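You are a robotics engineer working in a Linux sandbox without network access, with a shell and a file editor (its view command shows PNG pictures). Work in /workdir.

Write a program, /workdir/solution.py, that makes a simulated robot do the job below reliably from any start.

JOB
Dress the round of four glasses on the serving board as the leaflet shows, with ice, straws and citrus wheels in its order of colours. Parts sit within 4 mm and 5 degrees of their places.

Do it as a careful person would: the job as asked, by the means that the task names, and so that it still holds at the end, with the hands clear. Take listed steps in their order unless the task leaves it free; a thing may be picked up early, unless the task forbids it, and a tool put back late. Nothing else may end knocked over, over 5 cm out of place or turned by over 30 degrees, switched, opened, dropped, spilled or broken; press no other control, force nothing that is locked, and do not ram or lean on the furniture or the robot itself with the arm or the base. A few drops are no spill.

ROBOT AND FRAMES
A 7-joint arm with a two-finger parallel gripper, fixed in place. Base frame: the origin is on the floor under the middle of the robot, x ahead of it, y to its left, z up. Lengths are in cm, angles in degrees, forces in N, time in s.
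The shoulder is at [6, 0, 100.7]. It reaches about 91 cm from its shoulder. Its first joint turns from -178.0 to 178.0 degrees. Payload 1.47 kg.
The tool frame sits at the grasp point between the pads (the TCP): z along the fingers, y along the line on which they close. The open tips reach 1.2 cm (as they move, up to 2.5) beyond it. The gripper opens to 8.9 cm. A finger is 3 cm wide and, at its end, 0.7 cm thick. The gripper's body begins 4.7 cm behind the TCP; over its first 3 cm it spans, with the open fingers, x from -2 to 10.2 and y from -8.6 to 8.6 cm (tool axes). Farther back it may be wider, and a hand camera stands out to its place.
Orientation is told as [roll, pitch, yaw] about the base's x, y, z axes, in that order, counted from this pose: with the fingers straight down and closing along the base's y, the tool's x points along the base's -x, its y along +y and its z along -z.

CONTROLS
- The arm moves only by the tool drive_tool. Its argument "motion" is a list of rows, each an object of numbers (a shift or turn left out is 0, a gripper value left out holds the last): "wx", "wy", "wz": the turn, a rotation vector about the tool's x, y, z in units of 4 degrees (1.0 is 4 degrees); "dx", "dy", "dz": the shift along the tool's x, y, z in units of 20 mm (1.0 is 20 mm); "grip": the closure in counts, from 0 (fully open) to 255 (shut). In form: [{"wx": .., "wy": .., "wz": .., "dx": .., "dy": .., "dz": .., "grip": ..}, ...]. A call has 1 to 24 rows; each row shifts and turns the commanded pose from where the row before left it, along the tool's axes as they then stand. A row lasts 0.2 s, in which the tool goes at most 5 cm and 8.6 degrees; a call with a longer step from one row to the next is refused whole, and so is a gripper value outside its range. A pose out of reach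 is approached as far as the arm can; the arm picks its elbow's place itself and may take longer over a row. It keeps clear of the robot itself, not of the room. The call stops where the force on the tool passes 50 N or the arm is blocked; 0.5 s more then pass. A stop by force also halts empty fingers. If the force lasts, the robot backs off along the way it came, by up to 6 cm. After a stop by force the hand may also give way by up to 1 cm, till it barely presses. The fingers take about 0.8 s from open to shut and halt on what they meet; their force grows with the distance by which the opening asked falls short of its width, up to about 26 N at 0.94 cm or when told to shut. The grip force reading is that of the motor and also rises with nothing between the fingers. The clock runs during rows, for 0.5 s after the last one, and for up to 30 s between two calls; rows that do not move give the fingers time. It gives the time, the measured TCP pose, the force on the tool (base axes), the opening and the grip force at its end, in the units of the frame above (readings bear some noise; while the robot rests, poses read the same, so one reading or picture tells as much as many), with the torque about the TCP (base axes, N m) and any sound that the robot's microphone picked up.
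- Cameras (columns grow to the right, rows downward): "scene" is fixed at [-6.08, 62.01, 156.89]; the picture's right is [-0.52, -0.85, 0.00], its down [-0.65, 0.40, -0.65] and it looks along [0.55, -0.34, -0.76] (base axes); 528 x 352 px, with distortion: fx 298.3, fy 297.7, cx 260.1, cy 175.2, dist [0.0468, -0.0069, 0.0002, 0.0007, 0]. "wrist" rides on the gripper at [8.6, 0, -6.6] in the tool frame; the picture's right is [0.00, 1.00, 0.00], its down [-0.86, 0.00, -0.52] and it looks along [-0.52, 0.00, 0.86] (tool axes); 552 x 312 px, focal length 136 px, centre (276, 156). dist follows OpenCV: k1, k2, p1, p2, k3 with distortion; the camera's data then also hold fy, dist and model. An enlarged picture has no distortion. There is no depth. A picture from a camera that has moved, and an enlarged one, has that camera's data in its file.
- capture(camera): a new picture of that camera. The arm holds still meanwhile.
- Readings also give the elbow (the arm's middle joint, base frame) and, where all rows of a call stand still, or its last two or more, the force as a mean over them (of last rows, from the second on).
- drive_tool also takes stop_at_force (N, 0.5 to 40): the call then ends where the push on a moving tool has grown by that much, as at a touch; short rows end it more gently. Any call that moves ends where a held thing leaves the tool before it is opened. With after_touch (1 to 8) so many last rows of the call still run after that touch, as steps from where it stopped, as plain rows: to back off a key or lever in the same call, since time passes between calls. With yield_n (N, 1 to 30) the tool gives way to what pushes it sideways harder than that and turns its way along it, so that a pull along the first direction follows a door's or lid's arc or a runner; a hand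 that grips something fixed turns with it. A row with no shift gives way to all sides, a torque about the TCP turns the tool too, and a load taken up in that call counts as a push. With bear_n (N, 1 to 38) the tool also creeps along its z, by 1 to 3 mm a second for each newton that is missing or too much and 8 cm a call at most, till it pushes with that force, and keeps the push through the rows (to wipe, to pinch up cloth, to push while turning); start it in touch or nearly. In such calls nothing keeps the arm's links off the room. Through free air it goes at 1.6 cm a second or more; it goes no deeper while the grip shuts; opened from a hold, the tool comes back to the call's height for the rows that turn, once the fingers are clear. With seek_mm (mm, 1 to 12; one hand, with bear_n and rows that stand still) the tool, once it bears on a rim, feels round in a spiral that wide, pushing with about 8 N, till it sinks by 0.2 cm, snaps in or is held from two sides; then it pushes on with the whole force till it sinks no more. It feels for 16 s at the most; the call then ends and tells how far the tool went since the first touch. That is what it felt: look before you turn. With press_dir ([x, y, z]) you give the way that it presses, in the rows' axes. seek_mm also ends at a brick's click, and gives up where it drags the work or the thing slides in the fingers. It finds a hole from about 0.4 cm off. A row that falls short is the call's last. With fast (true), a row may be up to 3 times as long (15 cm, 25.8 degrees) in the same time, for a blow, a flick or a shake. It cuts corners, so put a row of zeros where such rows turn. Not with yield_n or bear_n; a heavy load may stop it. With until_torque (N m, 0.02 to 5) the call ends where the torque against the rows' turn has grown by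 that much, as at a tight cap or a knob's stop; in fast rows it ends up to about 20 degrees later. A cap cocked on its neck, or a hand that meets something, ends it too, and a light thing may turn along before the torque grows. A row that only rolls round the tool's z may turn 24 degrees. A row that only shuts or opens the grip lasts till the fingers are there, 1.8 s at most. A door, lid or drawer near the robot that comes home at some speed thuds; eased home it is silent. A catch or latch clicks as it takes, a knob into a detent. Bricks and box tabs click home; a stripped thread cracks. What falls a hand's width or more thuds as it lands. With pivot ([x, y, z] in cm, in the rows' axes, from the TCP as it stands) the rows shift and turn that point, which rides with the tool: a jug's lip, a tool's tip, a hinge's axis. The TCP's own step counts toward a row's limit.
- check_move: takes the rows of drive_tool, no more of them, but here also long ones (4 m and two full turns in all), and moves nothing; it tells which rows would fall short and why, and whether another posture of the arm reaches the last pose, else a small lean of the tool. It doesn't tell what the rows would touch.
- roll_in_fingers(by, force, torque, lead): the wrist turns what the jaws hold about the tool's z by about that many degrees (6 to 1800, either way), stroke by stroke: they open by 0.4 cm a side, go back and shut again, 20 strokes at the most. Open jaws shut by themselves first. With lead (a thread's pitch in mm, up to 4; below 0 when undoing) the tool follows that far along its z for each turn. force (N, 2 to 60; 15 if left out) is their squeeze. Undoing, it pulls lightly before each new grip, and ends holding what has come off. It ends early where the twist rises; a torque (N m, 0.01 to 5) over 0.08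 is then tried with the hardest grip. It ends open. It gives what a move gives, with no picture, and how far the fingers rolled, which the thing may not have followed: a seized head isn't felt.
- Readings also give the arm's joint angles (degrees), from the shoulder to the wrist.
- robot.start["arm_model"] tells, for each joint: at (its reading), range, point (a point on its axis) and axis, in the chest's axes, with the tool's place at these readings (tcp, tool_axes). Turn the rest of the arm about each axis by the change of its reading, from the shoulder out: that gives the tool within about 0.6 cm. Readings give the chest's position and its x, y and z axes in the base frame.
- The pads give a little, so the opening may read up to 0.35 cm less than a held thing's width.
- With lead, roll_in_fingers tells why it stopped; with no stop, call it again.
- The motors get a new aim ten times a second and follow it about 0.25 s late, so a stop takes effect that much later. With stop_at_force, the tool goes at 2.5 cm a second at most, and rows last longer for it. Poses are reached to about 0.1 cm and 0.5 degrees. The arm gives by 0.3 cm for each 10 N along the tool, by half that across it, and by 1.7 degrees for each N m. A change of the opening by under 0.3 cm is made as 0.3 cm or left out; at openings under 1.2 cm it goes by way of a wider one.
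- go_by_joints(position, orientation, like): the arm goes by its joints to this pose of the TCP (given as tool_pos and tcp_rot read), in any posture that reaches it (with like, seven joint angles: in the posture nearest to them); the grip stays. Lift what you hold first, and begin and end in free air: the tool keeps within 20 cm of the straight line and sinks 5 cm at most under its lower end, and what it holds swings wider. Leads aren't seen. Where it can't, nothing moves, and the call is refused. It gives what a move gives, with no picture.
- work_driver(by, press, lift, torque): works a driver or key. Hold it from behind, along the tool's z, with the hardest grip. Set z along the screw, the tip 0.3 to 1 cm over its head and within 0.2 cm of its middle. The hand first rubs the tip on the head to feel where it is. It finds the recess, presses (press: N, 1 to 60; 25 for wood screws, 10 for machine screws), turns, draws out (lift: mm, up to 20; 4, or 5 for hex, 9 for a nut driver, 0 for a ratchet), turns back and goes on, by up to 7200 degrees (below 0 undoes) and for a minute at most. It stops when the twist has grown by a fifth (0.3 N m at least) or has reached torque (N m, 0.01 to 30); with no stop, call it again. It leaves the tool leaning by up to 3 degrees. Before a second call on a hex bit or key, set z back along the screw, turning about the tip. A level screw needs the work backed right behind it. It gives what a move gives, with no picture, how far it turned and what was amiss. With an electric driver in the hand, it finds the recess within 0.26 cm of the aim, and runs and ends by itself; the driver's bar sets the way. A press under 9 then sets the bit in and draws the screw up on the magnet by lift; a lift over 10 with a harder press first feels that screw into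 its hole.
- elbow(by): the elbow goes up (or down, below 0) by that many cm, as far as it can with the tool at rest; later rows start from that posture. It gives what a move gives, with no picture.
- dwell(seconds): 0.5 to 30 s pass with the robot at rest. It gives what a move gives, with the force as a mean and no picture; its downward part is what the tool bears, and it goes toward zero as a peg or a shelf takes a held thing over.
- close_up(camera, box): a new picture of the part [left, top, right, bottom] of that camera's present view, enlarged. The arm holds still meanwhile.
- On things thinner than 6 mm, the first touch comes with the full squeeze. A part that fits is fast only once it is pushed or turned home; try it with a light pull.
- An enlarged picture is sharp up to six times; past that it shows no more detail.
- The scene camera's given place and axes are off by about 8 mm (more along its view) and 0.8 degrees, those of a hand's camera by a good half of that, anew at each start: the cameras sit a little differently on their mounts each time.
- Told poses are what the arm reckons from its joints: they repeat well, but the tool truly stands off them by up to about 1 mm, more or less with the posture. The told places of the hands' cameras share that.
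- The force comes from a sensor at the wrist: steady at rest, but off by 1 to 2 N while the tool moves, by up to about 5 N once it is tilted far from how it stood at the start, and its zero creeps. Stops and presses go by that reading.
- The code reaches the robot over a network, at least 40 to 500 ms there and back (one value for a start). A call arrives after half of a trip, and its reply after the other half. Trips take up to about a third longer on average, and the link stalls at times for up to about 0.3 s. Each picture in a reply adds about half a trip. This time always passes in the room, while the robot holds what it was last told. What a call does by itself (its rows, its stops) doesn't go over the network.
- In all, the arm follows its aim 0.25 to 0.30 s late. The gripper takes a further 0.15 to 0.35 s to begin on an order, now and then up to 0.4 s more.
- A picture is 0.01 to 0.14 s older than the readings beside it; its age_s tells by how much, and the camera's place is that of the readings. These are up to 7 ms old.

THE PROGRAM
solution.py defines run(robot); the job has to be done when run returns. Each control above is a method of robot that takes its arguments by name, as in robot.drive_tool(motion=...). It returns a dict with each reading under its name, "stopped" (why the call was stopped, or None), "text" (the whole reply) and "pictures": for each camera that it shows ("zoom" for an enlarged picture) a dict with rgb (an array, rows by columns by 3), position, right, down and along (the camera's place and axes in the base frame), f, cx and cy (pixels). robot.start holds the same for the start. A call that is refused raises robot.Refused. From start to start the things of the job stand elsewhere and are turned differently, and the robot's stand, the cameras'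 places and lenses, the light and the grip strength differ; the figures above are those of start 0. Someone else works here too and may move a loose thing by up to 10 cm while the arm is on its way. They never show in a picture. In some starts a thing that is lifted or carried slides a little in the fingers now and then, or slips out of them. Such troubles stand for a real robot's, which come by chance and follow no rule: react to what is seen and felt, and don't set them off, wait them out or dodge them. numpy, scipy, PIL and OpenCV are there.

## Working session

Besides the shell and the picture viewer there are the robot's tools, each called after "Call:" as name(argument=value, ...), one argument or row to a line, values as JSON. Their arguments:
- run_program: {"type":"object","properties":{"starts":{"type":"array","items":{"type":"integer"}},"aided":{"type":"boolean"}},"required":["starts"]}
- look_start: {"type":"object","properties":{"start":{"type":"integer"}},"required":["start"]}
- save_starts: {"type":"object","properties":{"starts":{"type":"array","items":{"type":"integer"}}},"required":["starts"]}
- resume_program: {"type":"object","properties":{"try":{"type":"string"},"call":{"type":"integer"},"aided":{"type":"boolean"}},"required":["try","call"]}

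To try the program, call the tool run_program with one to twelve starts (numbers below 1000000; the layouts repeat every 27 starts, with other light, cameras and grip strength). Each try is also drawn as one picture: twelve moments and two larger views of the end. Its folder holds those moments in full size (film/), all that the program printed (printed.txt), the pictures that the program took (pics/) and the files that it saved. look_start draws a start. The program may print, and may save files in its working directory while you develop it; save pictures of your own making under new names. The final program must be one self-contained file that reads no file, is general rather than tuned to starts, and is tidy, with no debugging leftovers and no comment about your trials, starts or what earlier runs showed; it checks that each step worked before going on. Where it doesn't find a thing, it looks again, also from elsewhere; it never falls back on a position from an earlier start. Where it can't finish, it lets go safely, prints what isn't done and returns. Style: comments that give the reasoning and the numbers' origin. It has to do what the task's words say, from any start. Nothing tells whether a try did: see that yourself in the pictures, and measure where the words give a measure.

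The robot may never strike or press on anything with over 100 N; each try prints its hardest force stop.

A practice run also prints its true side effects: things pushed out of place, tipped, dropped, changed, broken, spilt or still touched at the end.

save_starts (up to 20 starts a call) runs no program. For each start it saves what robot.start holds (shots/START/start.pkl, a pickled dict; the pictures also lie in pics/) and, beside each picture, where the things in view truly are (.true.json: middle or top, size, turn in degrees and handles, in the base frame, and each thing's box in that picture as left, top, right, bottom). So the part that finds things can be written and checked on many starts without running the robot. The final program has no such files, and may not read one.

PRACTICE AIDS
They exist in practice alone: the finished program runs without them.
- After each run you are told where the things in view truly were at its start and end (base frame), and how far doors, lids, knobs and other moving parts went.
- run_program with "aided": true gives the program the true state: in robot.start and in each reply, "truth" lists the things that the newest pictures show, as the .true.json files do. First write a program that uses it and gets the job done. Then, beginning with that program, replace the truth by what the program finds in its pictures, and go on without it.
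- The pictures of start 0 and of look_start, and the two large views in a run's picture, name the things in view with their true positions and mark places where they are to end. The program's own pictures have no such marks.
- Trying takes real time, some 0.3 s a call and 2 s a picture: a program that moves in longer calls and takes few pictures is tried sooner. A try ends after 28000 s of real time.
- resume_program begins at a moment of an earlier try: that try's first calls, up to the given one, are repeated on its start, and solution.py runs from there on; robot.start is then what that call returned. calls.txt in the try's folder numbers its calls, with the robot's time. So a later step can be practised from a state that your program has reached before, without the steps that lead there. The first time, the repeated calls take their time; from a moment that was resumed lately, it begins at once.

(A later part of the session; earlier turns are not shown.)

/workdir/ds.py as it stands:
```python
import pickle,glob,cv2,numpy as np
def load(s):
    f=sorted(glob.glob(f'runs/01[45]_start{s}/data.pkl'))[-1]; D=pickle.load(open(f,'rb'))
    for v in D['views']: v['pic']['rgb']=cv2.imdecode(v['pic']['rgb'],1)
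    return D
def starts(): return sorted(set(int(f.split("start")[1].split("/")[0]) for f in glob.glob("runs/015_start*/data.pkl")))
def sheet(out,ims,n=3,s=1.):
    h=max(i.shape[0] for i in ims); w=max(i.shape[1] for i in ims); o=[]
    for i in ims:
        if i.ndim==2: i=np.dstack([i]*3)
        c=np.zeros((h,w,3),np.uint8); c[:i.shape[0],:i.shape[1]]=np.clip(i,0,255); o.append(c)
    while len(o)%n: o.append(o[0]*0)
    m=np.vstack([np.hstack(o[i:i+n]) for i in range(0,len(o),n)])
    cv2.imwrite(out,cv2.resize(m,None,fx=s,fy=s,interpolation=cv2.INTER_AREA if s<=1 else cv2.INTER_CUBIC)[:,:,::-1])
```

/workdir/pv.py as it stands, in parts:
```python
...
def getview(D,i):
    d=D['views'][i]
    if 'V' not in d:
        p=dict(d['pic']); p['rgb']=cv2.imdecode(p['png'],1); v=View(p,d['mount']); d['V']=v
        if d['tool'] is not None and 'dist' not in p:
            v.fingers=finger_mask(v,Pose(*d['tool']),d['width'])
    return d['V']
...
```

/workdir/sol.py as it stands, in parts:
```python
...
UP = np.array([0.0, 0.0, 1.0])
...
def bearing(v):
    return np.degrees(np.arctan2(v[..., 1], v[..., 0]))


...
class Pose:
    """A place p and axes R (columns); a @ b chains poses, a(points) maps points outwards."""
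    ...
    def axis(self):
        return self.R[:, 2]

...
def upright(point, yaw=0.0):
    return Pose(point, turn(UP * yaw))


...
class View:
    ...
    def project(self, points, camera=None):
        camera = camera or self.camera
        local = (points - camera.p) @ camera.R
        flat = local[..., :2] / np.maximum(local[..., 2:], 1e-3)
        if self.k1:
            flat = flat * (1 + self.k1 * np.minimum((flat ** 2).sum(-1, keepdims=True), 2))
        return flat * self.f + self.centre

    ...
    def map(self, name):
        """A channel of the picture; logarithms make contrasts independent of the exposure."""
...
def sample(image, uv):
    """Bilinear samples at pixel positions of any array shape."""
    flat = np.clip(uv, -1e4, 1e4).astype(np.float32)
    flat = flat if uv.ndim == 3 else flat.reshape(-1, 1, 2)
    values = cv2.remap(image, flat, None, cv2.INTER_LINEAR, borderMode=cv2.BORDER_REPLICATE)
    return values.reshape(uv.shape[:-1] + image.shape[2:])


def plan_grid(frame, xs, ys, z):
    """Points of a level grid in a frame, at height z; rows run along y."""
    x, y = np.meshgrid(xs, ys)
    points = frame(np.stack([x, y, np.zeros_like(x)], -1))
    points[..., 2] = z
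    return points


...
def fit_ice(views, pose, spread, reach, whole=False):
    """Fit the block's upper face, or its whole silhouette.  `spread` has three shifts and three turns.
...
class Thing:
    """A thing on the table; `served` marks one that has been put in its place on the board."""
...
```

```bash
cd /workdir && cat src/j_job.py dev.py build.py x1.py pv.py
```

```text
# ---------------------------------------------------------------------------------------------
# The job
# ---------------------------------------------------------------------------------------------
STEPS = ("glass", "ice", "straw", "wheel")
GLASS_DEPTH = GLASS_H - GLASS_FLOOR
SLIT = WHEEL_R + WHEEL_HANG
# What is accepted: the job's 4 mm and 5 degrees, less what the measurement may be out by.
NEAR_ENOUGH, STRAIGHT_ENOUGH = 0.28, 3.5


class Missing(Trouble):
    """A part is not to be seen in the place where it was put."""


class Job:
    """Dresses the round.  `round[index]` holds, by kind, the parts that are in that place."""

    def __init__(self, robot):
        self.room = Room()
        self.arm = Arm(robot, self.room)
        self.finder, self.hand = Finder(self.arm), Hand(self.arm)
        self.round = [{} for _ in range(4)]
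        self.colours = {"glass": [None] * 4, "ice": [None] * 4}

    @property
    def board(self):
        return self.finder.board.pose

    def place(self, kind, index):
        """Where a part belongs.  All but the glass go by the glass's rim, as it was last measured."""
        seat = upright(self.board([recess_x(index), 0, GLASS_H - RECESS_DEPTH]), self.board.yaw)
        if kind == "glass":
            return seat
        at = {"ice": [*ICE_AT, ICE_H - GLASS_DEPTH], "straw": [*STRAW_AT, STRAW_H - GLASS_DEPTH],
              "wheel": [*WHEEL_AT, -WHEEL_HANG]}[kind]
        return upright(at_height(self.round[index]["glass"].pose.p, seat.p[2]), seat.yaw) @ Pose(at)

    def goals(self, kind, index):
        """The ways in which a part may be turned in its place, each with a cost."""
        place, angles = self.place(kind, index), np.arange(0, 360, 180 if kind == "wheel" else 15)
        costs = np.zeros(len(angles))
        if kind == "ice":
            # The fingers don't fit into the glass beside the block, so it is let go over the rim.
            place = place.lifted_to(self.place("glass", index).p[2] + 2.5)
            costs = (angles % 90 != 0) * 0.8 + np.abs(wrap(angles, 90)) / 100
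        if kind == "straw":
            # Fingers that close along the board hold the straw upright where it has no support.
            costs = 0.6 * np.abs(np.cos(np.radians(angles)))
        return [(cost, place.nudged([0, 0, 0, 0, 0, angle])) for cost, angle in zip(costs, angles)]

    def bring(self, kind, index, height):
        """Bring a part to that height over its place, and measure it there.  Returns its yaw."""
        if not self.arm.held:
            self.hand.pick(self.finder.locate(kind, self.colours[kind][index]), self.goals(kind, index))
        yaw = self.hand.carry(self.goals(kind, index), height).yaw
        self.hand.regard()
        return yaw

    def enter(self, thing, index):
        thing.served, self.round[index][thing.kind] = True, thing

    def let_go(self, index):
        self.enter(self.arm.held, index)
        self.hand.release()

    def take_back(self, kind, index):
        """Lift a part out of its place, to put it there anew."""
        lift = {"glass": RECESS_DEPTH, "straw": GLASS_DEPTH, "wheel": SLIT}[kind] + 1.5
        self.hand.pick(self.round[index][kind], self.goals(kind, index), lift)
        self.round[index].pop(kind).served = False

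    def find_rim(self, index, views=None):
        """Measure where a glass's rim is.

        Without views, this is done from where the hand hovers, so that the camera's error cancels.
        """
        glass = self.round[index]["glass"]
        views = views or [self.arm.picture(glass.pose.p, 4)]
        spread = [0.5, 0.5, 0.2 if len(views) > 1 else 0.02, 0.02, 0.02, 0]
        pose, support = refit(views, glass, spread, 0.6 * views[0].pixels_per_cm(glass.pose.p))
        if support < 0.35:
            self.finder.follow_board()
            raise Trouble("the glass is not where it was")
        glass.pose = upright(pose.p)

    # ----- glasses -----
    def put_glass(self, index):
        arm, hand, hover = self.arm, self.hand, RECESS_DEPTH + SLIDE + 2
        yaw = self.bring("glass", index, hover)
        if not self.finder.board_stands(arm.picture(self.board([recess_x(index), 0, 0]), 11)):
            self.finder.follow_board()
            yaw = self.bring("glass", index, hover)
        seat = upright(self.place("glass", index).p, yaw)
        # The recess leaves about 2 mm all round.  A foot that lands on its edge tries again nearby.
        for offset in 0 * UP, *circle(0.2, 4)[0], *circle(0.35, 8)[0]:
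            if hand.lower(seat.shifted(offset), RECESS_DEPTH + 0.8, 0.6, 4) < RECESS_DEPTH / 2:
                return self.let_go(index)
            arm.slide(arm.pose.shifted(UP * 0.7))
        raise Trouble("the glass would not go into its recess")

    def glass_is_right(self, index):
        glass, place = self.round[index]["glass"], self.place("glass", index)
        views = self.arm.look_twice(place.p, 5, place.p[2] + 18, 6, 2)
        pose, support = refit(views, glass, [1, 1, 1, 8, 8, 0], 20)
        if support < 0.45:
            raise Missing("the glass is not in its recess")
        # A foot on the recess's edge tilts the glass by 10 degrees, which takes the rim 2 cm aside.
        seated = np.linalg.norm(pose.p - place.p) < 0.55
        glass.pose = upright(pose.p) if seated else pose
        return seated

    # ----- ice -----
    def put_ice(self, index):
        hand, hover = self.hand, ICE_H + 1
        yaw = self.bring("ice", index, hover)
        self.find_rim(index)
        rim = self.place("glass", index).p[2]
        goal = upright(at_height(self.place("ice", index).p, rim), yaw)
        # The lowest corner of the pads stops 3 mm short of the rim.
        lowest = hand.tool_for(goal)(pad_points(self.arm.width))[:, 2].min()
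        goal = goal.shifted(UP * (rim + 0.3 - lowest))
        if hand.lower(goal, rim + hover - goal.p[2], 0.0) > 0.4:
            self.arm.slide(hand.tool_for(goal.lifted_to(rim + hover)))
            raise Trouble("the ice block met the rim")
        self.let_go(index)
        self.round[index]["ice"].pose = goal.lifted_to(self.place("ice", index).p[2])

    def ice_is_right(self, index):
        ice, rim = self.round[index]["ice"], self.place("glass", index).p
        views = self.arm.look_twice(rim - 1.5 * UP, 4, rim[2] + 17, 4)
        self.find_rim(index, views)
        place = self.place("ice", index)
        pose, support = best_fit(
            fit_ice(views, upright(place.p, ice.pose.yaw + angle), [0.4, 0.4, 0.1, 0.1, 0.1, 15], 10)
            for angle in (0, -15, 15, -30, 30, 45))
        if mean_support(support) < 0.4:
            raise Missing("the ice block can't be made out in the glass")
        ice.pose = pose
        # The straw needs the gap behind the block, so the block has to be nearer than the rest.
        return apart(pose.p, place.p) < 0.17 and abs(wrap(place.yaw - pose.yaw, 90)) < 2.2

    def nudge_ice(self, index):
        """Set the shut fingertips on the block, and slide and turn it by friction."""
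        arm, ice, place = self.arm, self.round[index]["ice"], self.place("ice", index)
        top, twist = at_height(ice.pose.p, place.p[2]), wrap(place.yaw - ice.pose.yaw, 90)
        shift = place.p - top
        tools = [Pose(top + UP * fingertip(0), tool_axes(arm.outward(top) + side - twist / 2, 0))
                 for side in range(-90, 91, 15)]
        costs = arm.judge(tools, 0, [ice]) + 0.05 * np.linspace(-1, 1, len(tools)) ** 2
        tool = tools[int(np.argmin(costs))]
        arm.grip(0)
        arm.travel(tool.shifted(UP * 6))
        if arm.slide(tool.shifted(UP * 0.6), touch=3.5, step=0.5):
            raise Trouble("the fingers met something over the ice block")
        if not arm.slide(tool.shifted(-UP * 0.6), touch=2, step=0.1):
            raise Missing("the fingers felt no ice block in the glass")
        # The arm gives 0.3 cm for 10 N, so 0.15 cm more adds about 5 N.
        arm.slide(arm.pose.shifted(-UP * 0.15))
        arm.slide(Pose(arm.pose.p + shift, turn(UP * twist) @ arm.pose.R), step=0.05, turning=1.5)
        arm.slide(arm.pose.shifted(UP * 6), step=1.0)
        ice.pose = upright(place.p, ice.pose.yaw + twist)

    # ----- straws -----
    def put_straw(self, index):
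        """Stand the straw on the glass's floor.  It stays up only if it leans by less than 2 degrees."""
        hand = self.hand
        yaw = self.bring("straw", index, GLASS_DEPTH + SLIDE + 1)
        self.find_rim(index)
        goal = upright(self.place("straw", index).p - 0.05 * self.board.R[:, 1], yaw)
        if hand.lower(goal, GLASS_DEPTH + 1, 1.2) > 1.5:
            self.arm.slide(hand.tool_for(goal).shifted(UP * (GLASS_DEPTH + 2)))
            raise Trouble("the straw met the rim or the ice")
        self.let_go(index)

    def look_at_garnish(self, index):
        rim = self.place("glass", index).p
        views = self.arm.look_twice(rim + 2 * UP, 7, rim[2] + 23, 6, 6)
        self.find_rim(index, views)
        return views

    def straw_is_right(self, index, views=None):
        views = views or self.look_at_garnish(index)
        straw, rim = self.round[index]["straw"], self.round[index]["glass"].pose.p
        place = self.place("straw", index)
        # A straw that has fallen over leans on the inside of the rim.
        guesses = [place]
        for top in spot_tinted(views, around(rim, 7), straw.colour, place.p[2] - np.array([0.8, 1.6]), 0.25):
            rest = rim + unit((top - rim) * [1, 1, 0]) * (RIM_R - 0.1 - STRAW_R)
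            guesses.append(Pose(top + 1.4 * unit(top - rest), swing(UP, top - rest)))
        pose, support = best_fit(fit_straw(views, guess, straw.colour, [0.7, 0.7, 0.3, 3, 3], 12)
                                 for guess in guesses)
        if mean_support(support) < 0.45:
            raise Missing("the straw can't be made out in the glass")
        straw.pose = pose
        return pose.tilt < STRAIGHT_ENOUGH and apart(straw.middle, place.p) < NEAR_ENOUGH

    # ----- wheels -----
    def put_wheel(self, index):
        """Let the wheel go just short of its seat; a push on the rim would rock the straw over."""
        arm, hand = self.arm, self.hand
        yaw = self.bring("wheel", index, 9)
        self.find_rim(index)
        goal = upright(self.place("wheel", index).p + 0.2 * UP, yaw)
        # The slit is 4 mm wide, and 9 mm at its mouth.
        for offset in 0, 0.25, -0.25, 0.5, -0.5:
            if hand.lower(goal.shifted(offset * self.board.R[:, 0]), SLIT + 1, 0.0) < 1.0:
                return self.let_go(index)
            arm.slide(arm.pose.lifted_to(hand.tool_for(goal).p[2] + SLIT + 1))
        raise Trouble("the wheel's slit would not go over the rim")

    def wheel_is_right(self, index, views=None):
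        views = views or self.look_at_garnish(index)
        wheel, place = self.round[index]["wheel"], self.place("wheel", index)
        pose, support = best_fit(
            fit_wheel(views, place.nudged([0, 0, 0, 0, 0, angle]), wheel.colour, [0.4, 0.6, 0.4, 3, 10], 12)
            for angle in (0, -12, 12))
        if mean_support(support) < 0.4:
            raise Missing("the wheel can't be made out on the rim")
        wheel.pose = pose
        return (np.linalg.norm(pose.p - place.p) < NEAR_ENOUGH
                and angle_between(pose.R[:, 1], place.R[:, 1]) < STRAIGHT_ENOUGH)

    # ----- the whole -----
    def serve(self, kind, index):
        """Put a part in its place, see that it sits right, and mend it if not.  Tells if that worked."""
        put, is_right = {"glass": (self.put_glass, self.glass_is_right),
                         "ice": (self.put_ice, self.ice_is_right),
                         "straw": (self.put_straw, self.straw_is_right),
                         "wheel": (self.put_wheel, self.wheel_is_right)}[kind]
        missed = 0
        for attempt in range(10):
            self.arm.attempt = attempt
            try:
                if kind not in self.round[index]:
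                    put(index)
                if is_right(index):
                    return True
                self.nudge_ice(index) if kind == "ice" else self.take_back(kind, index)
            except Trouble as trouble:
                print(f"Glass {index + 1}: {trouble}.")
                missed += isinstance(trouble, Missing)
                if missed == 2:
                    # It has been looked for from two sides, so it counts as loose again.
                    self.round[index].pop(kind).served, missed = False, 0
                self.recover(trouble, index)
                if isinstance(trouble, Hopeless):
                    break
        self.hand.put_back()
        return False

    def recover(self, trouble, index):
        """Get the hand clear after a trouble.  A part that has slipped is expected under the hand."""
        arm = self.arm
        if isinstance(trouble, Slipped):
            thing = self.hand.lose()
            if apart(thing.middle, self.place(thing.kind, index).p) < 2:
                thing.pose = upright(self.place(thing.kind, index).p, thing.pose.yaw)
                self.enter(thing, index)
        try:
            if not arm.held and arm.width < OPEN - 1:
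                arm.grip(arm.width + 0.8)
            arm.slide(arm.pose.shifted(UP * 6), touch=10)
        except Trouble as further:
            print(f"While backing off: {further}.")

    def wanted(self):
        """All the parts of the round, in the order of the leaflet's steps."""
        return [(kind, index) for kind in STEPS for index in range(4)
                if kind != "wheel" or self.colours[kind][index]]

    def review(self):
        """Look the garnish over once more, for hanging a wheel may rock a straw.  Returns what is off."""
        off = []
        for index, parts in enumerate(self.round):
            checks = [(kind, check) for kind, check in (("straw", self.straw_is_right),
                                                        ("wheel", self.wheel_is_right)) if kind in parts]
            try:
                views = checks and self.look_at_garnish(index)
                off += [(kind, index) for kind, check in checks if not check(index, views)]
            except Trouble:
                off += [(kind, index) for kind, _ in checks]
        return off

    def run(self):
        self.finder.find_board()
        self.colours["straw"], self.colours["wheel"] = self.finder.read(self.finder.survey())
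        undone = set()
        for kind, index in self.wanted():
            if ("glass", index) in undone or not self.serve(kind, index):
                undone.add((kind, index))
        for attempt in range(4):
            off = [part for part in self.review() if part not in undone]
            if not off:
                break
            undone.update(part for part in off if attempt == 3 or not self.serve(*part))
        for kind, index in self.wanted():
            if (kind, index) in undone:
                print(f"Not done: the {kind} of place {index + 1}.")
        if not undone:
            print("The round is dressed.")
        self.arm.look(self.board.p + 10 * UP, 12, self.board.p + 45 * UP)


def run(robot):
    try:
        Job(robot).run()
    except Trouble as trouble:
        print(f"The round is not dressed: {trouble}.")


# ======================= DEV WRAPPER (never part of the final program) =======================
import pickle as _pk, time as _tm, traceback as _tb
_run=run
class _Dev:
    truth=[]; job=None; log=[]; n=0; clock=0; pics=0; cases=[]; views=[]
_D=_Dev
class _Robot:
    def __init__(s,r): s._r=r; s.start=r.start; s.Refused=r.Refused; _D.truth=list(r.start.get('truth',[]))
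    def __getattr__(s,name):
        def f(**k):
            if _last: _flush()
            try: r=getattr(s._r,name)(**k)
            except s.Refused as e: _p('REFUSED',name,e,_f(k.get('like',0),0)); raise
            if name=='go_by_joints' and np.abs(np.subtract(r['joint angles'],k['like'])).max()>6: _p('LIKE',_f(k['like'],0),'got',_f(r['joint angles'],0))
            _D.n+=1; _D.clock=r.get('clock',_D.clock)
            if r.get('pictures'): _D.pics+=1
            if 'truth' in r and r.get('pictures'): _D.truth=r['truth']
            _D.log.append(dict(n=_D.n,name=name,args=k,**{a:b for a,b in r.items() if a not in('pictures','truth')}))
            if r.get('stopped') and 'as much as' not in r['stopped']: _p('STOP',r['stopped'])
            return r
        return f
_out=open('log.txt','w')
_last=[]
def _p(*a):
    if _last: _flush()
    print('[%d p%d %.0fs]'%(_D.n,_D.pics,_D.clock),*a,file=_out,flush=True)
def _flush():
    L=_last[:]; del _last[:]; best={}
    for e in L:
        k=(e[1],e[2],tuple(e[3]))
        if k not in best: best[k]=e
        elif e[0]>best[k][0]+.01: best[k]=e[:5]+(best[k][5],)+e[6:]
    for _,kind,ctx,ids,sup,p0,p1 in best.values():
        _p('   fit',kind,ctx,ids,'sup',_f(sup),'mv',_f(p0.inverse()(p1.p)),'rot',_f(turn_of(p0.R.T@p1.R),1),_err(kind,p1))
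_f=lambda v,n=2:' '.join('%.*f'%(n,x) for x in np.atleast_1d(v))
_NM={'glass':'glass','ice':'ice b','straw':'cocktail straw','wheel':'wheel','board':'board'}
def _pol(a,p): return np.array([a.outward(p.p),apart(p.p,a.shoulder),p.p[2],a.twist(p),np.degrees(np.arcsin(p.R[2,0]))])
def _true(kind,mid):
    c=[t for t in _D.truth if _NM[kind] in t['name']]
    return min(c,key=lambda t:np.linalg.norm(t['centre']-mid)) if c else None
def _err(kind,pose,R=None):
    mid=Thing(kind,pose).middle; t=_true(kind,mid)
    if t is None: return ''
    e=mid-t['centre']
    if R is None: R=upright(0*UP,_pol(_D.job.arm,_D.job.arm.pose)[[0,3]].sum()).R
    return 'err %s tilt %.1f/%d'%(_f(e@R),pose.tilt,t['tilt'])+(' yaw %.1f'%wrap(pose.yaw-t['yaw'],90) if kind in('ice','wheel','board') else '')
_vi=View.__init__
def _vinit(s,picture,mount=np.zeros(6)):
    _vi(s,picture,mount); s.id=len(_D.views)
    pic={k:v for k,v in picture.items() if k!='rgb'}; pic['png']=cv2.imencode('.png',picture['rgb'])[1]
    a=_D.job.arm if _D.job else None
    _D.views.append(dict(pic=pic,mount=np.array(mount),truth=_D.truth,n=_D.n,tool=a and (a.pose.p,a.pose.R),width=a and a.width))
View.__init__=_vinit
_ctx=[]
def _wrapfit(name,kind):
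    g=globals(); f=g[name]
    def w(views,pose,*a,**k):
        r=f(views,pose,*a,**k)
        if _ctx and _ctx[-1] not in('take_stock','survey'):
            _D.cases.append(dict(ctx=_ctx[-1],kind=kind,views=[v.id for v in views],pose=(pose.p,pose.R),a=a,k=k,out=(r[0].p,r[0].R),sup=r[-1]))
            _last.append((np.nanmean(np.r_[r[-1],0]),kind,_ctx[-1],[v.id for v in views][-2:],r[-1][-2:],pose,r[0]))
            if 0: _p('   fit',kind,_ctx[-1],'v',[v.id for v in views][-2:],'sup',_f(r[-1][-2:]),'moved',_f(pose.inverse()(r[0].p)),'rot',_f(turn_of(pose.R.T@r[0].R),1),_err(kind,r[0]))
        return r
    g[name]=w
for _n,_k in(('fit_glass','glass'),('fit_ice','ice'),('fit_straw','straw'),('fit_wheel','wheel'),('fit_board','board')): _wrapfit(_n,_k)
def _hook(cls,name,after=None,before=None):
    if not hasattr(cls,name): return
    f=getattr(cls,name)
    def w(s,*a,**k):
        _ctx.append(name)
        if before: before(s,*a,**k)
        try: r=f(s,*a,**k)
        except Trouble as e:
            if not hasattr(e,'seen'): e.seen=1; _p('TROUBLE in',name,e)
            raise
        finally: _ctx.pop()
        if after: after(s,r,*a,**k)
        return r
    setattr(cls,name,w)
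def _stock(s,r,views,area,parts):
    for k in parts: _p('  leads',k,_f([l[0] for l in s.leads[k]][:6]))
_hook(Finder,'take_stock',_stock)
_hook(Finder,'find_board',lambda s,r:_p('board',_f(s.board.pose.p),s.board.pose.yaw,'mount',_f(s.arm.mount)))
for _n in('survey','measure'): _hook(Finder,_n)
_hook(Finder,'read',lambda s,r,*a:_p('leaflet',r))
_hook(Hand,'choose',lambda s,r,t,g:_p(' choose',t,'polar',_f(_pol(s.arm,r[1]),0),'cost',_f(s.arm.judge([r[1]],GRIPS[t.kind].opening,[t]))))
_hook(Hand,'pick',lambda s,r,*a:_p(' picked w',s.arm.width))
_hook(Hand,'carry',lambda s,r,*a:_p(' carried polar',_f(_pol(s.arm,s.arm.pose),0)))
_hook(Hand,'regard')
_hook(Hand,'lower',lambda s,r,*a,**k:_p(' lower rest %.2f'%r,'F',_f(s.arm.force,1),'T',_f(s.arm.torque)))
def _right(k):
    def f(s,r,i,*a):
        t=s.round[i][k]; pl=s.place(k,i); _p(' RIGHT' if r else ' WRONG',k,i,_f(pl.inverse()(t.pose.p)),'yaw %.1f tilt %.1f'%(wrap(t.pose.yaw-pl.yaw,90),t.pose.tilt))
    return f
for _n in STEPS: _hook(Job,_n+'_is_right',_right(_n))
for _n in('find_rim','nudge_ice','take_back','review'): _hook(Job,_n)
for _n in('board_stands','follow_board','search_round','locate'): _hook(Finder,_n,before=(lambda s,*a,_n=_n:_p(' !',_n)) if _n[0] in 'fs' else None)
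_hook(Job,'serve',before=lambda s,k,i:_p('==',k,i))
_ji=Job.__init__
def _jinit(s,robot): _ji(s,robot); _D.job=s
Job.__init__=_jinit
def run(robot):
    t0=_tm.time()
    try: _run(_Robot(robot))
    except Exception: print(_tb.format_exc()[-700:]); _p(_tb.format_exc())
    _pk.dump(dict(log=_D.log,cases=_D.cases,views=_D.views,start={k:v for k,v in robot.start.items() if k!='pictures'}),open('data.pkl','wb'))
    print('calls',_D.n,'pics',_D.pics,'clock %.0f real %.0f'%(_D.clock,_tm.time()-t0))
import glob,sys
src=''.join(open(f).read() for f in sorted(glob.glob('src/*.py')))
open('sol.py','w').write(src)
if 'dev' in sys.argv: open('solution.py','w').write(src+open('dev.py').read())
if 'final' in sys.argv: open('solution.py','w').write(src)

def run(robot):
    job=Job(robot); f,arm,hand,room=job.finder,job.arm,job.hand,job.room
    T=robot.start['truth']
    straws=[room.add('straw',upright(np.add(t['centre'],UP*9.5)),'blue') for t in T if 'cocktail straw' in t['name']]
    out=arm.outward(straws[0].pose.p)
    arm.slide(arm.pose.lifted_to(112))
    arm.travel(Pose(at_height(arm.shoulder+42*heading(out),112),tool_axes(out,0)))
    room.headroom=16
    rng=np.random.default_rng(int(abs(T[1]['centre'][0]*100)))
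    def g(c,**k): return robot.drive_tool(motion=[dict(grip=c,**k)])
    modes=rng.permutation([[241],[237],[232,241],[229,238]].__len__())
    M=[[241],[237],[232,241],[229,238]]
    for t,m in zip(straws,modes):
        t.pose,tool=hand.choose(t,[(0,t.pose)])
        arm.grip(2.6); arm.travel(tool.shifted(UP*6)); 
        res=[]
        for k in range(12):
            arm.slide(tool.nudged([rng.uniform(-.4,.4),rng.uniform(-.15,.15),0,0,0,0]))
            c0=robot.dwell(seconds=.5)['clock'] if 0 else 0
            for c in M[m]: r=g(c)
            res.append('%d/%.0f'%(round(100*r['grip_width']),r['grasp_force']))
            arm.note(g(180))
            if r['grip_width']<.6 or r['grasp_force']>10: break
        arm.slide(tool.shifted(UP*6))
        print(M[m],' '.join(res))
from sol import *
from ds import sheet
import pickle,glob
def loadrun(name):
    D=pickle.load(open(glob.glob(f'runs/{name}/data.pkl')[0],'rb')); return D
def getview(D,i):
    d=D['views'][i]
    if 'V' not in d:
        p=dict(d['pic']); p['rgb']=cv2.imdecode(p['png'],1); v=View(p,d['mount']); d['V']=v
        if d['tool'] is not None and 'dist' not in p:
            v.fingers=finger_mask(v,Pose(*d['tool']),d['width'])
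    return d['V']
def dots(v,uv,k=1,col=(0,255,0),im=None):
    if im is None: im=np.ascontiguousarray(cv2.resize(v.rgb,None,fx=k,fy=k,interpolation=cv2.INTER_CUBIC))
    for p in uv: cv2.circle(im,tuple(np.round(((np.clip(p,-999,2000)+.5)*k-.5)*16).astype(int)),14,col,-1,cv2.LINE_AA,4)
    return im
def model(v,kind,pose):
    if kind=='glass': return v.project(pose(circle(RIM_R,40)[0]))
    if kind=='ice': uv,n,u=block_outline(v,block_edges(.5),pose,True); u=u|block_outline(v,block_edges(.5),pose,False)[2]; return uv[u]
    if kind=='straw': uv,n,u,_=cylinder_outline(v,pose.p,pose.axis,STRAW_R,STRAW_H,np.linspace(0,19,20)); return uv[u]
    if kind=='wheel': a=pose.R[:,1]; uv,n,u,_=cylinder_outline(v,pose.p+a*WHEEL_T/2,a,WHEEL_R,WHEEL_T,np.linspace(.2,.5,4)); return uv[u]
    if kind=='board': return v.project(pose(board_edges()[0]))
def show(D,i,k=1):
    v=getview(D,i); im=dots(v,[],k)
    if v.fingers is not None:
        for c in cv2.findContours(np.uint8(v.fingers),cv2.RETR_LIST,cv2.CHAIN_APPROX_SIMPLE)[0]: cv2.polylines(im,[np.int32(c*k)],True,(0,160,255),1)
    last={}
    for c in D['cases']:
        if i in c['views'] and (c['kind'] not in last or np.nanmean(c['sup'])>np.nanmean(last[c['kind']]['sup'])): last[c['kind']]=c
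    for c in last.values():
        dots(v,model(v,c['kind'],Pose(*c['pose'])),k,(255,0,0),im); dots(v,model(v,c['kind'],Pose(*c['out'])),k,(0,255,0),im)
    cv2.putText(im,str(i),(3,14),0,.5,(255,255,0),1); return im
if __name__=='__main__':
    import sys
    ims=[]
    for a in sys.argv[1:]:
        if 'start' in a: D=loadrun(a)
        else: ims.append(show(D,int(a)))
    sheet('v/a.png',ims,3 if len(ims)>4 else 2,1 if len(ims)>4 else 1.4)
```

```bash
cd /workdir && ls runs | tr '\n' ' ' ; echo; grep -l "search_round\|follow_board" runs/*/log.txt | tr '\n' ' '; echo; grep -h -B3 "! search_round" runs/02[0-4]*/log.txt | grep -v leads | cut -c1-200 | head -70
```

```text
002_start1 003_start0 004_start4 005_start4 006_start4 007_start4 008_start14 009_start18 010_start18 011_start18 012_start18 013_start18 014_start1 014_start3 015_start0 015_start1 015_start11 015_start12 015_start13 015_start16 015_start17 015_start19 015_start2 015_start6 015_start8 015_start9 016_start2 017_start0 017_start2 018_start1 018_start2 019_start1 020_start1 020_start4 021_start1 021_start4 022_start1 022_start4 023_start10 023_start5 023_start7 024_start12 024_start3 024_start5 024_start6 024_start7 024_start8 025_start12 025_start3 025_start32 025_start35 025_start5 025_start6 025_start7 025_start8 
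runs/024_start12/log.txt runs/024_start3/log.txt runs/024_start5/log.txt runs/024_start6/log.txt runs/024_start8/log.txt 
[672 p198 1074s]    fit wheel wheel_is_right [198, 199] sup 0.20 0.17 mv 0.27 -0.24 1.29 rot 2.7 -0.0 2.4 err 0.89 -1.58 1.19 tilt 2.7/0 yaw -43.3
[672 p198 1074s] TROUBLE in wheel_is_right the wheel can't be made out on the rim
[680 p200 1085s]    fit wheel measure [200, 201] sup 0.06 0.15 mv 0.10 -0.46 -0.01 rot -0.1 0.0 0.3 err 1.00 -1.41 0.13 tilt 1.8/0 yaw 42.1
[680 p200 1085s]  ! search_round
[688 p204 1096s]    fit wheel measure [204, 205] sup 0.00 0.00 mv 0.00 0.00 0.00 rot 0.0 0.0 0.0 err 7.21 -6.50 -9.78 tilt 0.0/0 yaw 16.9
[688 p204 1096s]  ! search_round
[718 p219 1131s]    fit wheel measure [219, 220] sup 0.00 0.00 mv 0.00 0.00 0.00 rot 0.0 0.0 0.0 err 34.95 -33.35 -9.80 tilt 0.0/0 yaw -2.1
[718 p219 1131s]  ! search_round
[750 p235 1170s]    fit wheel measure [235, 236] sup 0.00 0.00 mv 0.00 0.00 0.00 rot 0.0 0.0 0.0 err 40.80 -33.36 -9.80 tilt 0.0/0 yaw 1.3
[750 p235 1170s]  ! search_round
--
[214 p64 369s] STOP stopped in row 4: the held thing left the tool; the commanded pose is now the measured one
[214 p64 369s] TROUBLE in carry the ice slipped out of the fingers
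[220 p66 378s]    fit ice measure [66, 67] sup 0.05 0.00 mv -0.32 0.30 -0.01 rot -0.0 -0.0 0.3 err 4.18 4.38 3.12 tilt 0.0/90 yaw 40.5
[220 p66 378s]  ! search_round
[228 p70 388s]    fit ice measure [70, 71] sup 0.02 0.03 mv -0.14 0.04 -0.02 rot 0.0 -0.0 -9.0 err -14.22 -3.97 -2.24 tilt 0.0/0 yaw -30.4
[228 p70 388s]  ! search_round
[236 p74 398s]    fit ice measure [74, 75] sup 0.40 0.28 mv 0.01 0.09 0.14 rot -0.0 -0.0 -2.3 err -0.55 0.21 0.06 tilt 0.0/0 yaw 0.1
[236 p74 398s]  ! search_round
--
[365 p106 618s]  RIGHT ice 1 -0.11 -0.05 0.01 yaw 0.2 tilt 0.0
[365 p106 618s] == ice 2
[369 p108 624s]    fit ice measure [108, 109] sup 0.48 0.44 mv -0.93 -0.21 -0.10 rot -0.2 0.0 -0.0 err -15.52 -11.08 -4.48 tilt 90.0/0 yaw 35.9
[369 p108 624s]  ! search_round
[375 p111 636s] LIKE 41 2 0 121 3 40 -9 got 48 2 -7 121 4 40 -10
[377 p112 639s]    fit ice measure [112, 113] sup 0.02 0.01 mv -0.01 -0.10 -0.04 rot 0.0 0.0 -2.1 err 10.46 -3.94 -2.35 tilt 0.0/0 yaw -16.8
[377 p112 639s]  ! search_round
--
[390 p117 656s]    fit ice pick [118] sup 0.55 mv 0.00 0.03 0.51 rot 0.1 0.0 0.0 err -19.76 6.16 0.36 tilt 90.0/90 yaw -18.6
[392 p117 660s] TROUBLE in pick the fingers met something on their way to the ice
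[399 p119 670s]    fit ice measure [119, 120] sup 0.43 0.53 mv 0.29 -0.02 -0.36 rot -0.3 0.0 -0.0 err 0.82 21.01 0.06 tilt 90.0/90 yaw 1.6
[399 p119 670s]  ! search_round
--
[411 p124 685s]    fit ice pick [125] sup 0.61 mv -0.00 -0.01 -0.26 rot -0.2 -0.0 -0.0 err -14.31 -2.49 0.29 tilt 90.0/90 yaw 14.0
[413 p124 689s] TROUBLE in pick the fingers met something on their way to the ice
[420 p126 699s]    fit ice measure [126, 127] sup 0.54 0.33 mv -0.62 0.04 -0.00 rot -0.3 0.0 -0.0 err -2.44 -14.32 0.91 tilt 90.0/90 yaw 17.1
[420 p126 699s]  ! search_round
[428 p130 710s]    fit ice measure [130, 131] sup 0.40 0.49 mv -0.52 -0.08 -0.08 rot -0.0 0.0 0.0 err -17.51 -5.39 -4.74 tilt 90.0/0 yaw 41.9
[428 p130 710s]  ! search_round
[436 p134 723s]    fit ice measure [134, 135] sup 0.47 0.51 mv -0.14 0.10 -0.02 rot -0.5 0.0 -0.0 err -7.08 -12.26 0.39 tilt 90.0/90 yaw 1.2
[436 p134 723s]  ! search_round
[444 p138 734s]    fit ice measure [138, 139] sup 0.47 0.35 mv 0.00 -0.06 0.08 rot -0.0 0.0 0.0 err -17.94 -3.50 -5.18 tilt 90.0/0 yaw -14.8
[444 p138 734s]  ! search_round
[452 p142 747s]    fit ice measure [142, 143] sup 0.41 0.49 mv -0.46 -0.05 -0.07 rot -0.1 0.0 -0.0 err -15.80 -10.51 -4.72 tilt 90.0/0 yaw 43.5
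[452 p142 747s]  ! search_round
[460 p146 760s]    fit ice measure [146, 147] sup 0.39 0.57 mv -0.49 -0.08 -0.06 rot -0.1 -0.0 0.0 err -13.15 -15.38 -4.72 tilt 90.0/0 yaw 10.2
[460 p146 760s]  ! search_round
[468 p150 773s]    fit ice measure [150, 151] sup 0.18 0.20 mv -0.10 0.10 -0.08 rot -0.0 0.0 -0.5 err 1.18 -15.39 3.05 tilt 0.0/90 yaw 0.5
[468 p150 773s]  ! search_round
[476 p154 784s]    fit ice measure [154, 155] sup 0.34 0.37 mv 0.05 -0.26 -0.48 rot -0.0 0.0 1.4 err 1.98 20.54 2.48 tilt 0.0/90 yaw 7.6
[476 p154 784s]  ! search_round
--
[480 p156 791s] TROUBLE in locate no ice was found
[482 p156 797s] == ice 3
[486 p158 800s]    fit ice measure [158, 159] sup 0.37 0.44 mv -0.07 -0.07 0.09 rot 0.0 0.0 0.0 err -7.92 -16.47 0.19 tilt 90.0/90 yaw 29.5
[486 p158 800s]  ! search_round
[494 p162 809s]    fit ice measure [162, 163] sup 0.49 0.41 mv 0.65 -0.03 -0.08 rot 0.4 -0.0 -0.0 err -13.60 -14.92 -5.98 tilt 90.0/0 yaw 8.4
[494 p162 809s]  ! search_round
[502 p166 824s]    fit ice measure [166, 167] sup 0.34 0.30 mv 1.12 0.23 0.29 rot -0.3 0.0 -0.0 err -4.45 -16.81 -1.07 tilt 90.0/90 yaw -7.0
[502 p166 824s]  ! search_round
[510 p170 839s]    fit ice measure [170, 171] sup 0.24 0.40 mv 0.25 -0.25 -0.31 rot 0.0 -0.0 -0.1 err -3.07 -0.11 2.78 tilt 0.0/90 yaw 0.3
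[510 p170 839s]  ! search_round
[518 p174 848s]    fit ice measure [174, 175] sup 0.28 0.04 mv 0.50 0.00 0.04 rot 3.4 -0.0 0.0 err -7.36 4.47 -0.37 tilt 90.0/90 yaw -5.4
[518 p174 848s]  ! search_round
--
[575 p188 946s] STOP the held thing left the tool; the commanded pose is now the measured one
[575 p188 946s] TROUBLE in carry the green straw slipped out of the fingers
[581 p190 956s]    fit straw measure [190, 191] sup 0.00 0.00 mv 0.00 0.00 0.00 rot 0.0 0.0 0.0 err -0.82 1.65 9.82 tilt 0.6/90
[581 p190 956s]  ! search_round
[587 p193 964s] LIKE 4 5 0 110 7 41 -14 got 14 5 -10 110 8 42 -15
```

```bash
cd /workdir && ls runs/024_start3; grep -h "TROUBLE\|STOP" runs/02[1-4]*/log.txt | cut -d']' -f2- | sort | uniq -c | sort -rn | head -30
```

```text
calls.txt
data.pkl
film
film.png
log.txt
pics
printed.txt
solution.py
      8  TROUBLE in regard the orange straw can't be made out in the fingers
      4  TROUBLE in ice_is_right the ice block can't be made out in the glass
      3  TROUBLE in wheel_is_right the wheel can't be made out on the rim
      3  TROUBLE in straw_is_right the straw can't be made out in the glass
      3  TROUBLE in regard the green straw can't be made out in the fingers
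      2  TROUBLE in pick the ice is no longer where it was measured
      2  TROUBLE in pick the fingers met something on their way to the ice
      2  TROUBLE in lower the orange straw slipped out of the fingers
      1  TROUBLE in pick the orange straw is no longer where it was measured
      1  TROUBLE in pick the ice slipped out of the fingers
      1  TROUBLE in locate no orange straw was found
      1  TROUBLE in locate no ice was found
      1  TROUBLE in locate no green wheel was found
      1  TROUBLE in locate no green straw was found
      1  TROUBLE in find_rim the glass is not where it was
      1  TROUBLE in carry the ice slipped out of the fingers
      1  TROUBLE in carry the green straw slipped out of the fingers
      1  STOP the held thing left the tool; the commanded pose is now the measured one
      1  STOP stopped in row 7: the held thing left the tool; the commanded pose is now the measured one
      1  STOP stopped in row 6: the held thing left the tool; the commanded pose is now the measured one
      1  STOP stopped in row 4: the held thing left the tool; the commanded pose is now the measured one
      1  STOP stopped in row 10: the held thing left the tool; the commanded pose is now the measured one
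```

```bash
cd /workdir && cat > m1.py <<'E'
import pickle,glob,numpy as np
for f in sorted(glob.glob('runs/0[12]*/data.pkl')):
    try: D=pickle.load(open(f,'rb'))
    except Exception as e: continue
    if 'views' not in D: continue
    last={}; out=[]
    for v in D['views']:
        if not isinstance(v,dict): break
        for t in v.get('truth',[]):
            n=t['name']; c=np.array(t['centre'])
            if n in last and np.linalg.norm(c-last[n])>0.8 and abs(c[2]-last[n][2])<0.7 and not any(k in n for k in('glass','ice b','cocktail straw','wheel')): out.append((v['n'],n,np.round(c-last[n],1)))
            last[n]=c
    print(f,len(D['views']),out[:5])
print(sorted(last))
print(D['views'][5]['truth'][:3])
E
python m1.py 2>&1 | cut -c1-700
```

```text
runs/014_start1/data.pkl 33 []
runs/014_start3/data.pkl 33 []
runs/015_start0/data.pkl 35 []
runs/015_start1/data.pkl 35 []
runs/015_start11/data.pkl 35 []
runs/015_start12/data.pkl 35 []
runs/015_start13/data.pkl 35 []
runs/015_start16/data.pkl 35 []
runs/015_start17/data.pkl 35 []
runs/015_start19/data.pkl 35 []
runs/015_start2/data.pkl 35 []
runs/015_start6/data.pkl 35 []
runs/015_start8/data.pkl 35 []
runs/015_start9/data.pkl 35 []
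runs/016_start2/data.pkl 45 []
runs/017_start0/data.pkl 95 []
runs/017_start2/data.pkl 95 []
runs/018_start1/data.pkl 130 []
runs/018_start2/data.pkl 132 []
runs/024_start12/data.pkl 246 []
runs/024_start3/data.pkl 294 []
runs/024_start5/data.pkl 151 []
runs/024_start6/data.pkl 195 []
runs/024_start7/data.pkl 178 []
runs/024_start8/data.pkl 196 []
['cocktail straw', 'collins glass', 'lemon wheel', 'lime wheel', 'long ice block', 'orange wheel', 'serving board']
[{'name': 'serving board', 'centre': [53.7, -11.3, 75.1], 'size': [35.0, 9.1, 2.2], 'yaw': -84.0, 'tilt': 0, 'foot_top_z': [74.0, 76.2]}, {'name': 'collins glass', 'centre': [39.2, 7.8, 81.1], 'size': [5.5, 5.5, 13.5], 'yaw': -88.0, 'tilt': 11, 'foot_top_z': [73.9, 88.3]}, {'name': 'long ice block', 'centre': [44.0, -21.4, 78.4], 'size': [2.8, 2.8, 8.8], 'yaw': 92.0, 'tilt': 0, 'foot_top_z': [74.0, 82.8]}]
```

```bash
cd /workdir && cat > m1.py <<'E'
import pickle,glob,numpy as np
for f in sorted(glob.glob('runs/0[12]*/data.pkl')):
    try: D=pickle.load(open(f,'rb'))
    except Exception as e: print(f,'x'); continue
    if 'views' not in D or not isinstance(D['views'][0],dict): continue
    seen=[]; out=[]
    for v in D['views']:
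        for t in v.get('truth',[]):
            n=t['name']; c=np.array(t['centre'])
            if not any(m==n and np.linalg.norm(c-d)<1.0 for m,d in seen):
                seen.append((n,c))
                zs={'collins glass':81.5,'long ice block':79.2,'cocktail straw':84.6,'serving board':76}.get(n,79)
                if c[2]<zs: out.append((v.get('n'),n[:9],tuple(np.round(c,0))))
    from collections import Counter
    print(f,Counter(o[1] for o in out),[ (o[0],o[1]) for o in out if (o[0] or 0)>60])
E
python m1.py 2>&1 | sed 's/np.float64//g' | cut -c1-300
```

```text
runs/014_start1/data.pkl Counter({'collins g': 4, 'long ice ': 4, 'cocktail ': 4, 'serving b': 1, 'lime whee': 1, 'orange wh': 1, 'lemon whe': 1}) []
runs/014_start3/data.pkl Counter({'collins g': 4, 'long ice ': 4, 'cocktail ': 4, 'serving b': 1, 'lime whee': 1, 'orange wh': 1, 'lemon whe': 1}) []
runs/015_start0/data.pkl Counter({'collins g': 4, 'long ice ': 4, 'cocktail ': 4, 'serving b': 1, 'lime whee': 1, 'orange wh': 1, 'lemon whe': 1}) []
runs/015_start1/data.pkl Counter({'collins g': 4, 'long ice ': 4, 'cocktail ': 4, 'serving b': 1, 'lime whee': 1, 'orange wh': 1, 'lemon whe': 1}) []
runs/015_start11/data.pkl Counter({'collins g': 4, 'long ice ': 4, 'cocktail ': 4, 'serving b': 1, 'lime whee': 1, 'orange wh': 1, 'lemon whe': 1}) []
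runs/015_start12/data.pkl Counter({'collins g': 4, 'long ice ': 4, 'cocktail ': 4, 'serving b': 1, 'lime whee': 1, 'orange wh': 1, 'lemon whe': 1}) []
runs/015_start13/data.pkl Counter({'collins g': 4, 'long ice ': 4, 'cocktail ': 4, 'serving b': 1, 'lime whee': 1, 'orange wh': 1, 'lemon whe': 1}) []
runs/015_start16/data.pkl Counter({'collins g': 4, 'long ice ': 4, 'cocktail ': 4, 'serving b': 1, 'lime whee': 1, 'orange wh': 1, 'lemon whe': 1}) []
runs/015_start17/data.pkl Counter({'collins g': 4, 'long ice ': 4, 'cocktail ': 4, 'serving b': 1, 'lime whee': 1, 'orange wh': 1, 'lemon whe': 1}) []
runs/015_start19/data.pkl Counter({'collins g': 4, 'long ice ': 4, 'cocktail ': 4, 'serving b': 1, 'lime whee': 1, 'orange wh': 1, 'lemon whe': 1}) []
runs/015_start2/data.pkl Counter({'collins g': 4, 'long ice ': 4, 'cocktail ': 4, 'serving b': 1, 'lime whee': 1, 'orange wh': 1, 'lemon whe': 1}) []
runs/015_start6/data.pkl Counter({'collins g': 4, 'long ice ': 4, 'cocktail ': 4, 'serving b': 1, 'lime whee': 1, 'orange wh': 1, 'lemon whe': 1}) []
runs/015_start8/data.pkl Counter({'collins g': 4, 'long ice ': 4, 'cocktail ': 4, 'serving b': 1, 'lime whee': 1, 'orange wh': 1, 'lemon whe': 1}) []
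runs/015_start9/data.pkl Counter({'collins g': 4, 'long ice ': 4, 'cocktail ': 4, 'serving b': 1, 'lime whee': 1, 'orange wh': 1, 'lemon whe': 1}) []
runs/016_start2/data.pkl Counter({'collins g': 4, 'long ice ': 4, 'cocktail ': 4, 'serving b': 1, 'lime whee': 1, 'orange wh': 1, 'lemon whe': 1}) []
runs/017_start0/data.pkl Counter({'collins g': 4, 'long ice ': 4, 'cocktail ': 4, 'serving b': 1, 'lime whee': 1, 'orange wh': 1, 'lemon whe': 1}) []
runs/017_start2/data.pkl Counter({'collins g': 4, 'long ice ': 4, 'cocktail ': 4, 'serving b': 1, 'lime whee': 1, 'orange wh': 1, 'lemon whe': 1}) []
runs/018_start1/data.pkl Counter({'collins g': 4, 'long ice ': 4, 'cocktail ': 4, 'serving b': 1, 'lime whee': 1, 'orange wh': 1, 'lemon whe': 1}) []
runs/018_start2/data.pkl Counter({'collins g': 4, 'long ice ': 4, 'cocktail ': 4, 'serving b': 1, 'lime whee': 1, 'orange wh': 1, 'lemon whe': 1}) []
runs/024_start12/data.pkl Counter({'cocktail ': 6, 'collins g': 4, 'long ice ': 4, 'serving b': 1, 'lime whee': 1, 'orange wh': 1, 'lemon whe': 1}) [(644, 'cocktail '), (644, 'cocktail ')]
runs/024_start3/data.pkl Counter({'long ice ': 5, 'cocktail ': 5, 'collins g': 4, 'serving b': 1, 'lime whee': 1, 'orange wh': 1, 'lemon whe': 1}) [(218, 'long ice '), (579, 'cocktail ')]
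runs/024_start5/data.pkl Counter({'long ice ': 5, 'collins g': 4, 'cocktail ': 4, 'serving b': 1, 'lime whee': 1, 'orange wh': 1, 'lemon whe': 1}) [(166, 'long ice ')]
runs/024_start6/data.pkl Counter({'collins g': 4, 'long ice ': 4, 'cocktail ': 4, 'serving b': 1, 'lime whee': 1, 'orange wh': 1, 'lemon whe': 1}) []
runs/024_start7/data.pkl Counter({'collins g': 4, 'long ice ': 4, 'cocktail ': 4, 'serving b': 1, 'lime whee': 1, 'orange wh': 1, 'lemon whe': 1}) []
runs/024_start8/data.pkl Counter({'cocktail ': 5, 'collins g': 4, 'long ice ': 4, 'serving b': 1, 'lime whee': 1, 'orange wh': 1, 'lemon whe': 1}) [(429, 'cocktail ')]
```

```bash
cd /workdir && python build.py && cat > t19.py <<'E'
from pv import *
import glob
for f in sorted(glob.glob('runs/024*/data.pkl')):
    D=pickle.load(open(f,'rb'))
    for c in D['cases']:
        if c['kind']=='ice' and c['ctx']=='measure':
            V=[getview(D,i) for i in c['views']]; p=Pose(*c['out'])
            tr=[t for t in D['views'][c['views'][-1]]['truth'] if 'ice b' in t['name']]
            mid=Thing('ice',p).middle
            e=min([np.linalg.norm(mid-t['centre']) for t in tr]+[99])
            whole=fit_ice(V,p,[0.05]*6,2,whole=True)[1]
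            # brightness inside against outside
            ins=[];
            for v in V:
                L=abs(p.axis[2])<.7
                if L:
                    g=upright(mid+UP*1.4,bearing(p.axis)); a=plan_grid(g,np.linspace(-4,4,17),np.linspace(-1,1,5),g.p[2])
                else:
                    g=upright(p.p,p.yaw); a=plan_grid(g,np.linspace(-1,1,9),np.linspace(-1,1,9),g.p[2])
                s=sample(v.map('icy'),v.project(a)); ins.append((np.median(s)-np.median(v.map('icy')),np.percentile(s,90)-np.percentile(s,10),np.median(sample(v.map('pale'),v.project(a)))))
            print(f[5:16],c['views'],'L' if L else 'S','err %.1f'%e,np.round(c['sup'],2),np.round(whole,2),np.round(np.mean(ins,0),2))
E
python t19.py
```

```text
024_start12 [50, 51] S err 0.1 [0.64 0.81] [0.91 0.81] [ 0.56  0.06 -0.21]
024_start12 [57, 58] S err 0.1 [0.89 0.83] [0.94 1.  ] [ 0.57  0.08 -0.16]
024_start12 [66, 67] S err 0.1 [0.85 0.72] [0.99 0.84] [ 0.56  0.03 -0.21]
024_start12 [75, 76] S err 0.1 [0.81 0.94] [0.85 0.82] [ 0.44  0.08 -0.25]
024_start3/ [50, 51] S err 0.2 [0.75 0.78] [1.   0.93] [ 0.45  0.05 -0.17]
024_start3/ [63, 64] S err 0.1 [0.82 0.72] [0.74 0.4 ] [ 0.43  0.05 -0.19]
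024_start3/ [66, 67] S err 6.8 [0.05 0.  ] [0.03 0.  ] [-0.    0.08 -0.63]
024_start3/ [70, 71] S err 14.9 [0.02 0.03] [0.03 0.07] [-0.    0.07 -0.68]
024_start3/ [74, 75] S err 0.6 [0.4  0.28] [0.21 0.19] [ 0.55  0.32 -0.06]
024_start3/ [78, 79] S err 0.1 [0.81 0.86] [0.76 0.74] [ 0.48  0.12 -0.18]
024_start3/ [91, 92] S err 0.1 [0.78 0.72] [0.74 0.99] [ 0.47  0.03 -0.19]
024_start3/ [94, 95] S err 0.1 [0.86 0.69] [0.81 0.97] [ 0.55  0.12 -0.14]
024_start3/ [97, 98] S err 0.1 [0.72 0.83] [0.74 0.8 ] [ 0.54  0.1  -0.14]
024_start3/ [108, 109] L err 19.6 [0.48 0.44] [0.38 0.37] [ 0.32  0.41 -0.07]
024_start3/ [112, 113] S err 11.4 [0.02 0.01] [0.02 0.  ] [ 0.02  0.05 -0.64]
024_start3/ [116, 117] L err 21.2 [0.55 0.51] [0.41 0.36] [ 0.48  0.39 -0.07]
024_start3/ [119, 120] L err 21.0 [0.43 0.53] [0.39 0.52] [ 0.51  0.37 -0.07]
024_start3/ [123, 124] L err 14.3 [0.56 0.56] [0.41 0.34] [ 0.47  0.53 -0.07]
024_start3/ [126, 127] L err 14.5 [0.54 0.33] [0.51 0.35] [ 0.49  0.48 -0.08]
024_start3/ [130, 131] L err 18.9 [0.4  0.49] [0.34 0.47] [ 0.43  0.36 -0.07]
024_start3/ [134, 135] L err 14.2 [0.47 0.51] [0.48 0.42] [ 0.48  0.44 -0.07]
024_start3/ [138, 139] L err 19.0 [0.47 0.35] [0.41 0.3 ] [ 0.47  0.44 -0.07]
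024_start3/ [142, 143] L err 19.6 [0.41 0.49] [0.32 0.4 ] [ 0.4   0.37 -0.07]
024_start3/ [146, 147] L err 20.8 [0.39 0.57] [0.32 0.45] [ 0.39  0.37 -0.07]
024_start3/ [150, 151] S err 15.7 [0.18 0.2 ] [0.1  0.14] [ 0.28  0.66 -0.14]
024_start3/ [154, 155] S err 20.8 [0.34 0.37] [0.25 0.29] [ 0.44  0.44 -0.08]
024_start3/ [158, 159] L err 18.3 [0.37 0.44] [0.27 0.44] [ 0.37  0.48 -0.08]
024_start3/ [162, 163] L err 21.1 [0.49 0.41] [0.4  0.37] [ 0.34  0.35 -0.06]
024_start3/ [166, 167] L err 17.4 [0.34 0.3 ] [0.06 0.01] [ 0.13  0.06 -0.62]
024_start3/ [170, 171] S err 4.1 [0.24 0.4 ] [0.07 0.17] [ 0.23  0.34 -0.44]
024_start3/ [174, 175] L err 8.6 [0.28 0.04] [0.27 0.03] [-0.01  0.25 -0.29]
024_start3/ [178, 179] L err 0.2 [0.83 0.57] [0.93 0.97] [ 0.44  0.1  -0.21]
024_start5/ [50, 51] S err 0.2 [0.44 0.78] [0.67 0.7 ] [ 0.53  0.04 -0.03]
024_start5/ [53, 54] S err 7.1 [0.14 0.21] [0.12 0.08] [-0.    0.27 -0.53]
024_start5/ [57, 58] S err 0.1 [0.75 0.78] [0.65 0.89] [ 0.54  0.04 -0.03]
024_start5/ [68, 69] S err 0.1 [0.94 0.69] [0.57 0.84] [0.48 0.05 0.  ]
024_start5/ [77, 78] S err 0.1 [0.89 0.89] [0.53 0.53] [0.55 0.03 0.17]
024_start5/ [84, 85] L err 0.2 [0.93 0.89] [1.   0.66] [ 0.48  0.04 -0.06]
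024_start6/ [54, 55] S err 0.1 [0.83 0.94] [0.91 0.94] [ 0.48  0.03 -0.11]
024_start6/ [61, 62] S err 0.1 [0.92 0.78] [0.99 0.98] [0.56 0.03 0.08]
024_start6/ [70, 71] S err 0.3 [0.19 0.26] [0.11 0.21] [0.6  0.1  0.02]
024_start6/ [74, 75] S err 33.8 [0.05 0.11] [0.02 0.03] [ 0.01  0.06 -0.57]
024_start6/ [78, 79] S err 12.0 [0.21 0.1 ] [0.15 0.1 ] [-0.05  0.11 -0.23]
024_start6/ [82, 83] S err 0.0 [0.69 0.94] [0.82 0.89] [ 0.51  0.1  -0.08]
024_start6/ [101, 102] S err 0.1 [0.89 0.72] [0.67 0.83] [ 0.44  0.07 -0.12]
024_start6/ [110, 111] L err 0.2 [0.93 0.69] [0.9  0.97] [ 0.46  0.08 -0.15]
024_start7/ [50, 51] S err 0.1 [0.94 0.67] [1.  0.9] [ 0.5   0.04 -0.03]
024_start7/ [59, 60] S err 0.1 [0.78 0.72] [0.81 0.82] [ 0.42  0.06 -0.11]
024_start7/ [68, 69] S err 0.2 [0.78 0.86] [0.92 0.57] [0.52 0.04 0.12]
024_start7/ [79, 80] S err 0.1 [0.75 0.78] [0.98 0.89] [ 0.49  0.08 -0.08]
024_start8/ [50, 51] S err 0.1 [0.92 0.89] [0.61 0.86] [0.56 0.02 0.04]
024_start8/ [59, 60] S err 0.1 [0.89 0.89] [0.97 0.99] [ 0.5   0.04 -0.11]
024_start8/ [70, 71] S err 0.0 [0.72 0.92] [0.83 0.95] [ 0.36  0.04 -0.11]
024_start8/ [79, 80] L err 0.1 [0.83 0.96] [0.97 0.99] [ 0.45  0.03 -0.13]
```

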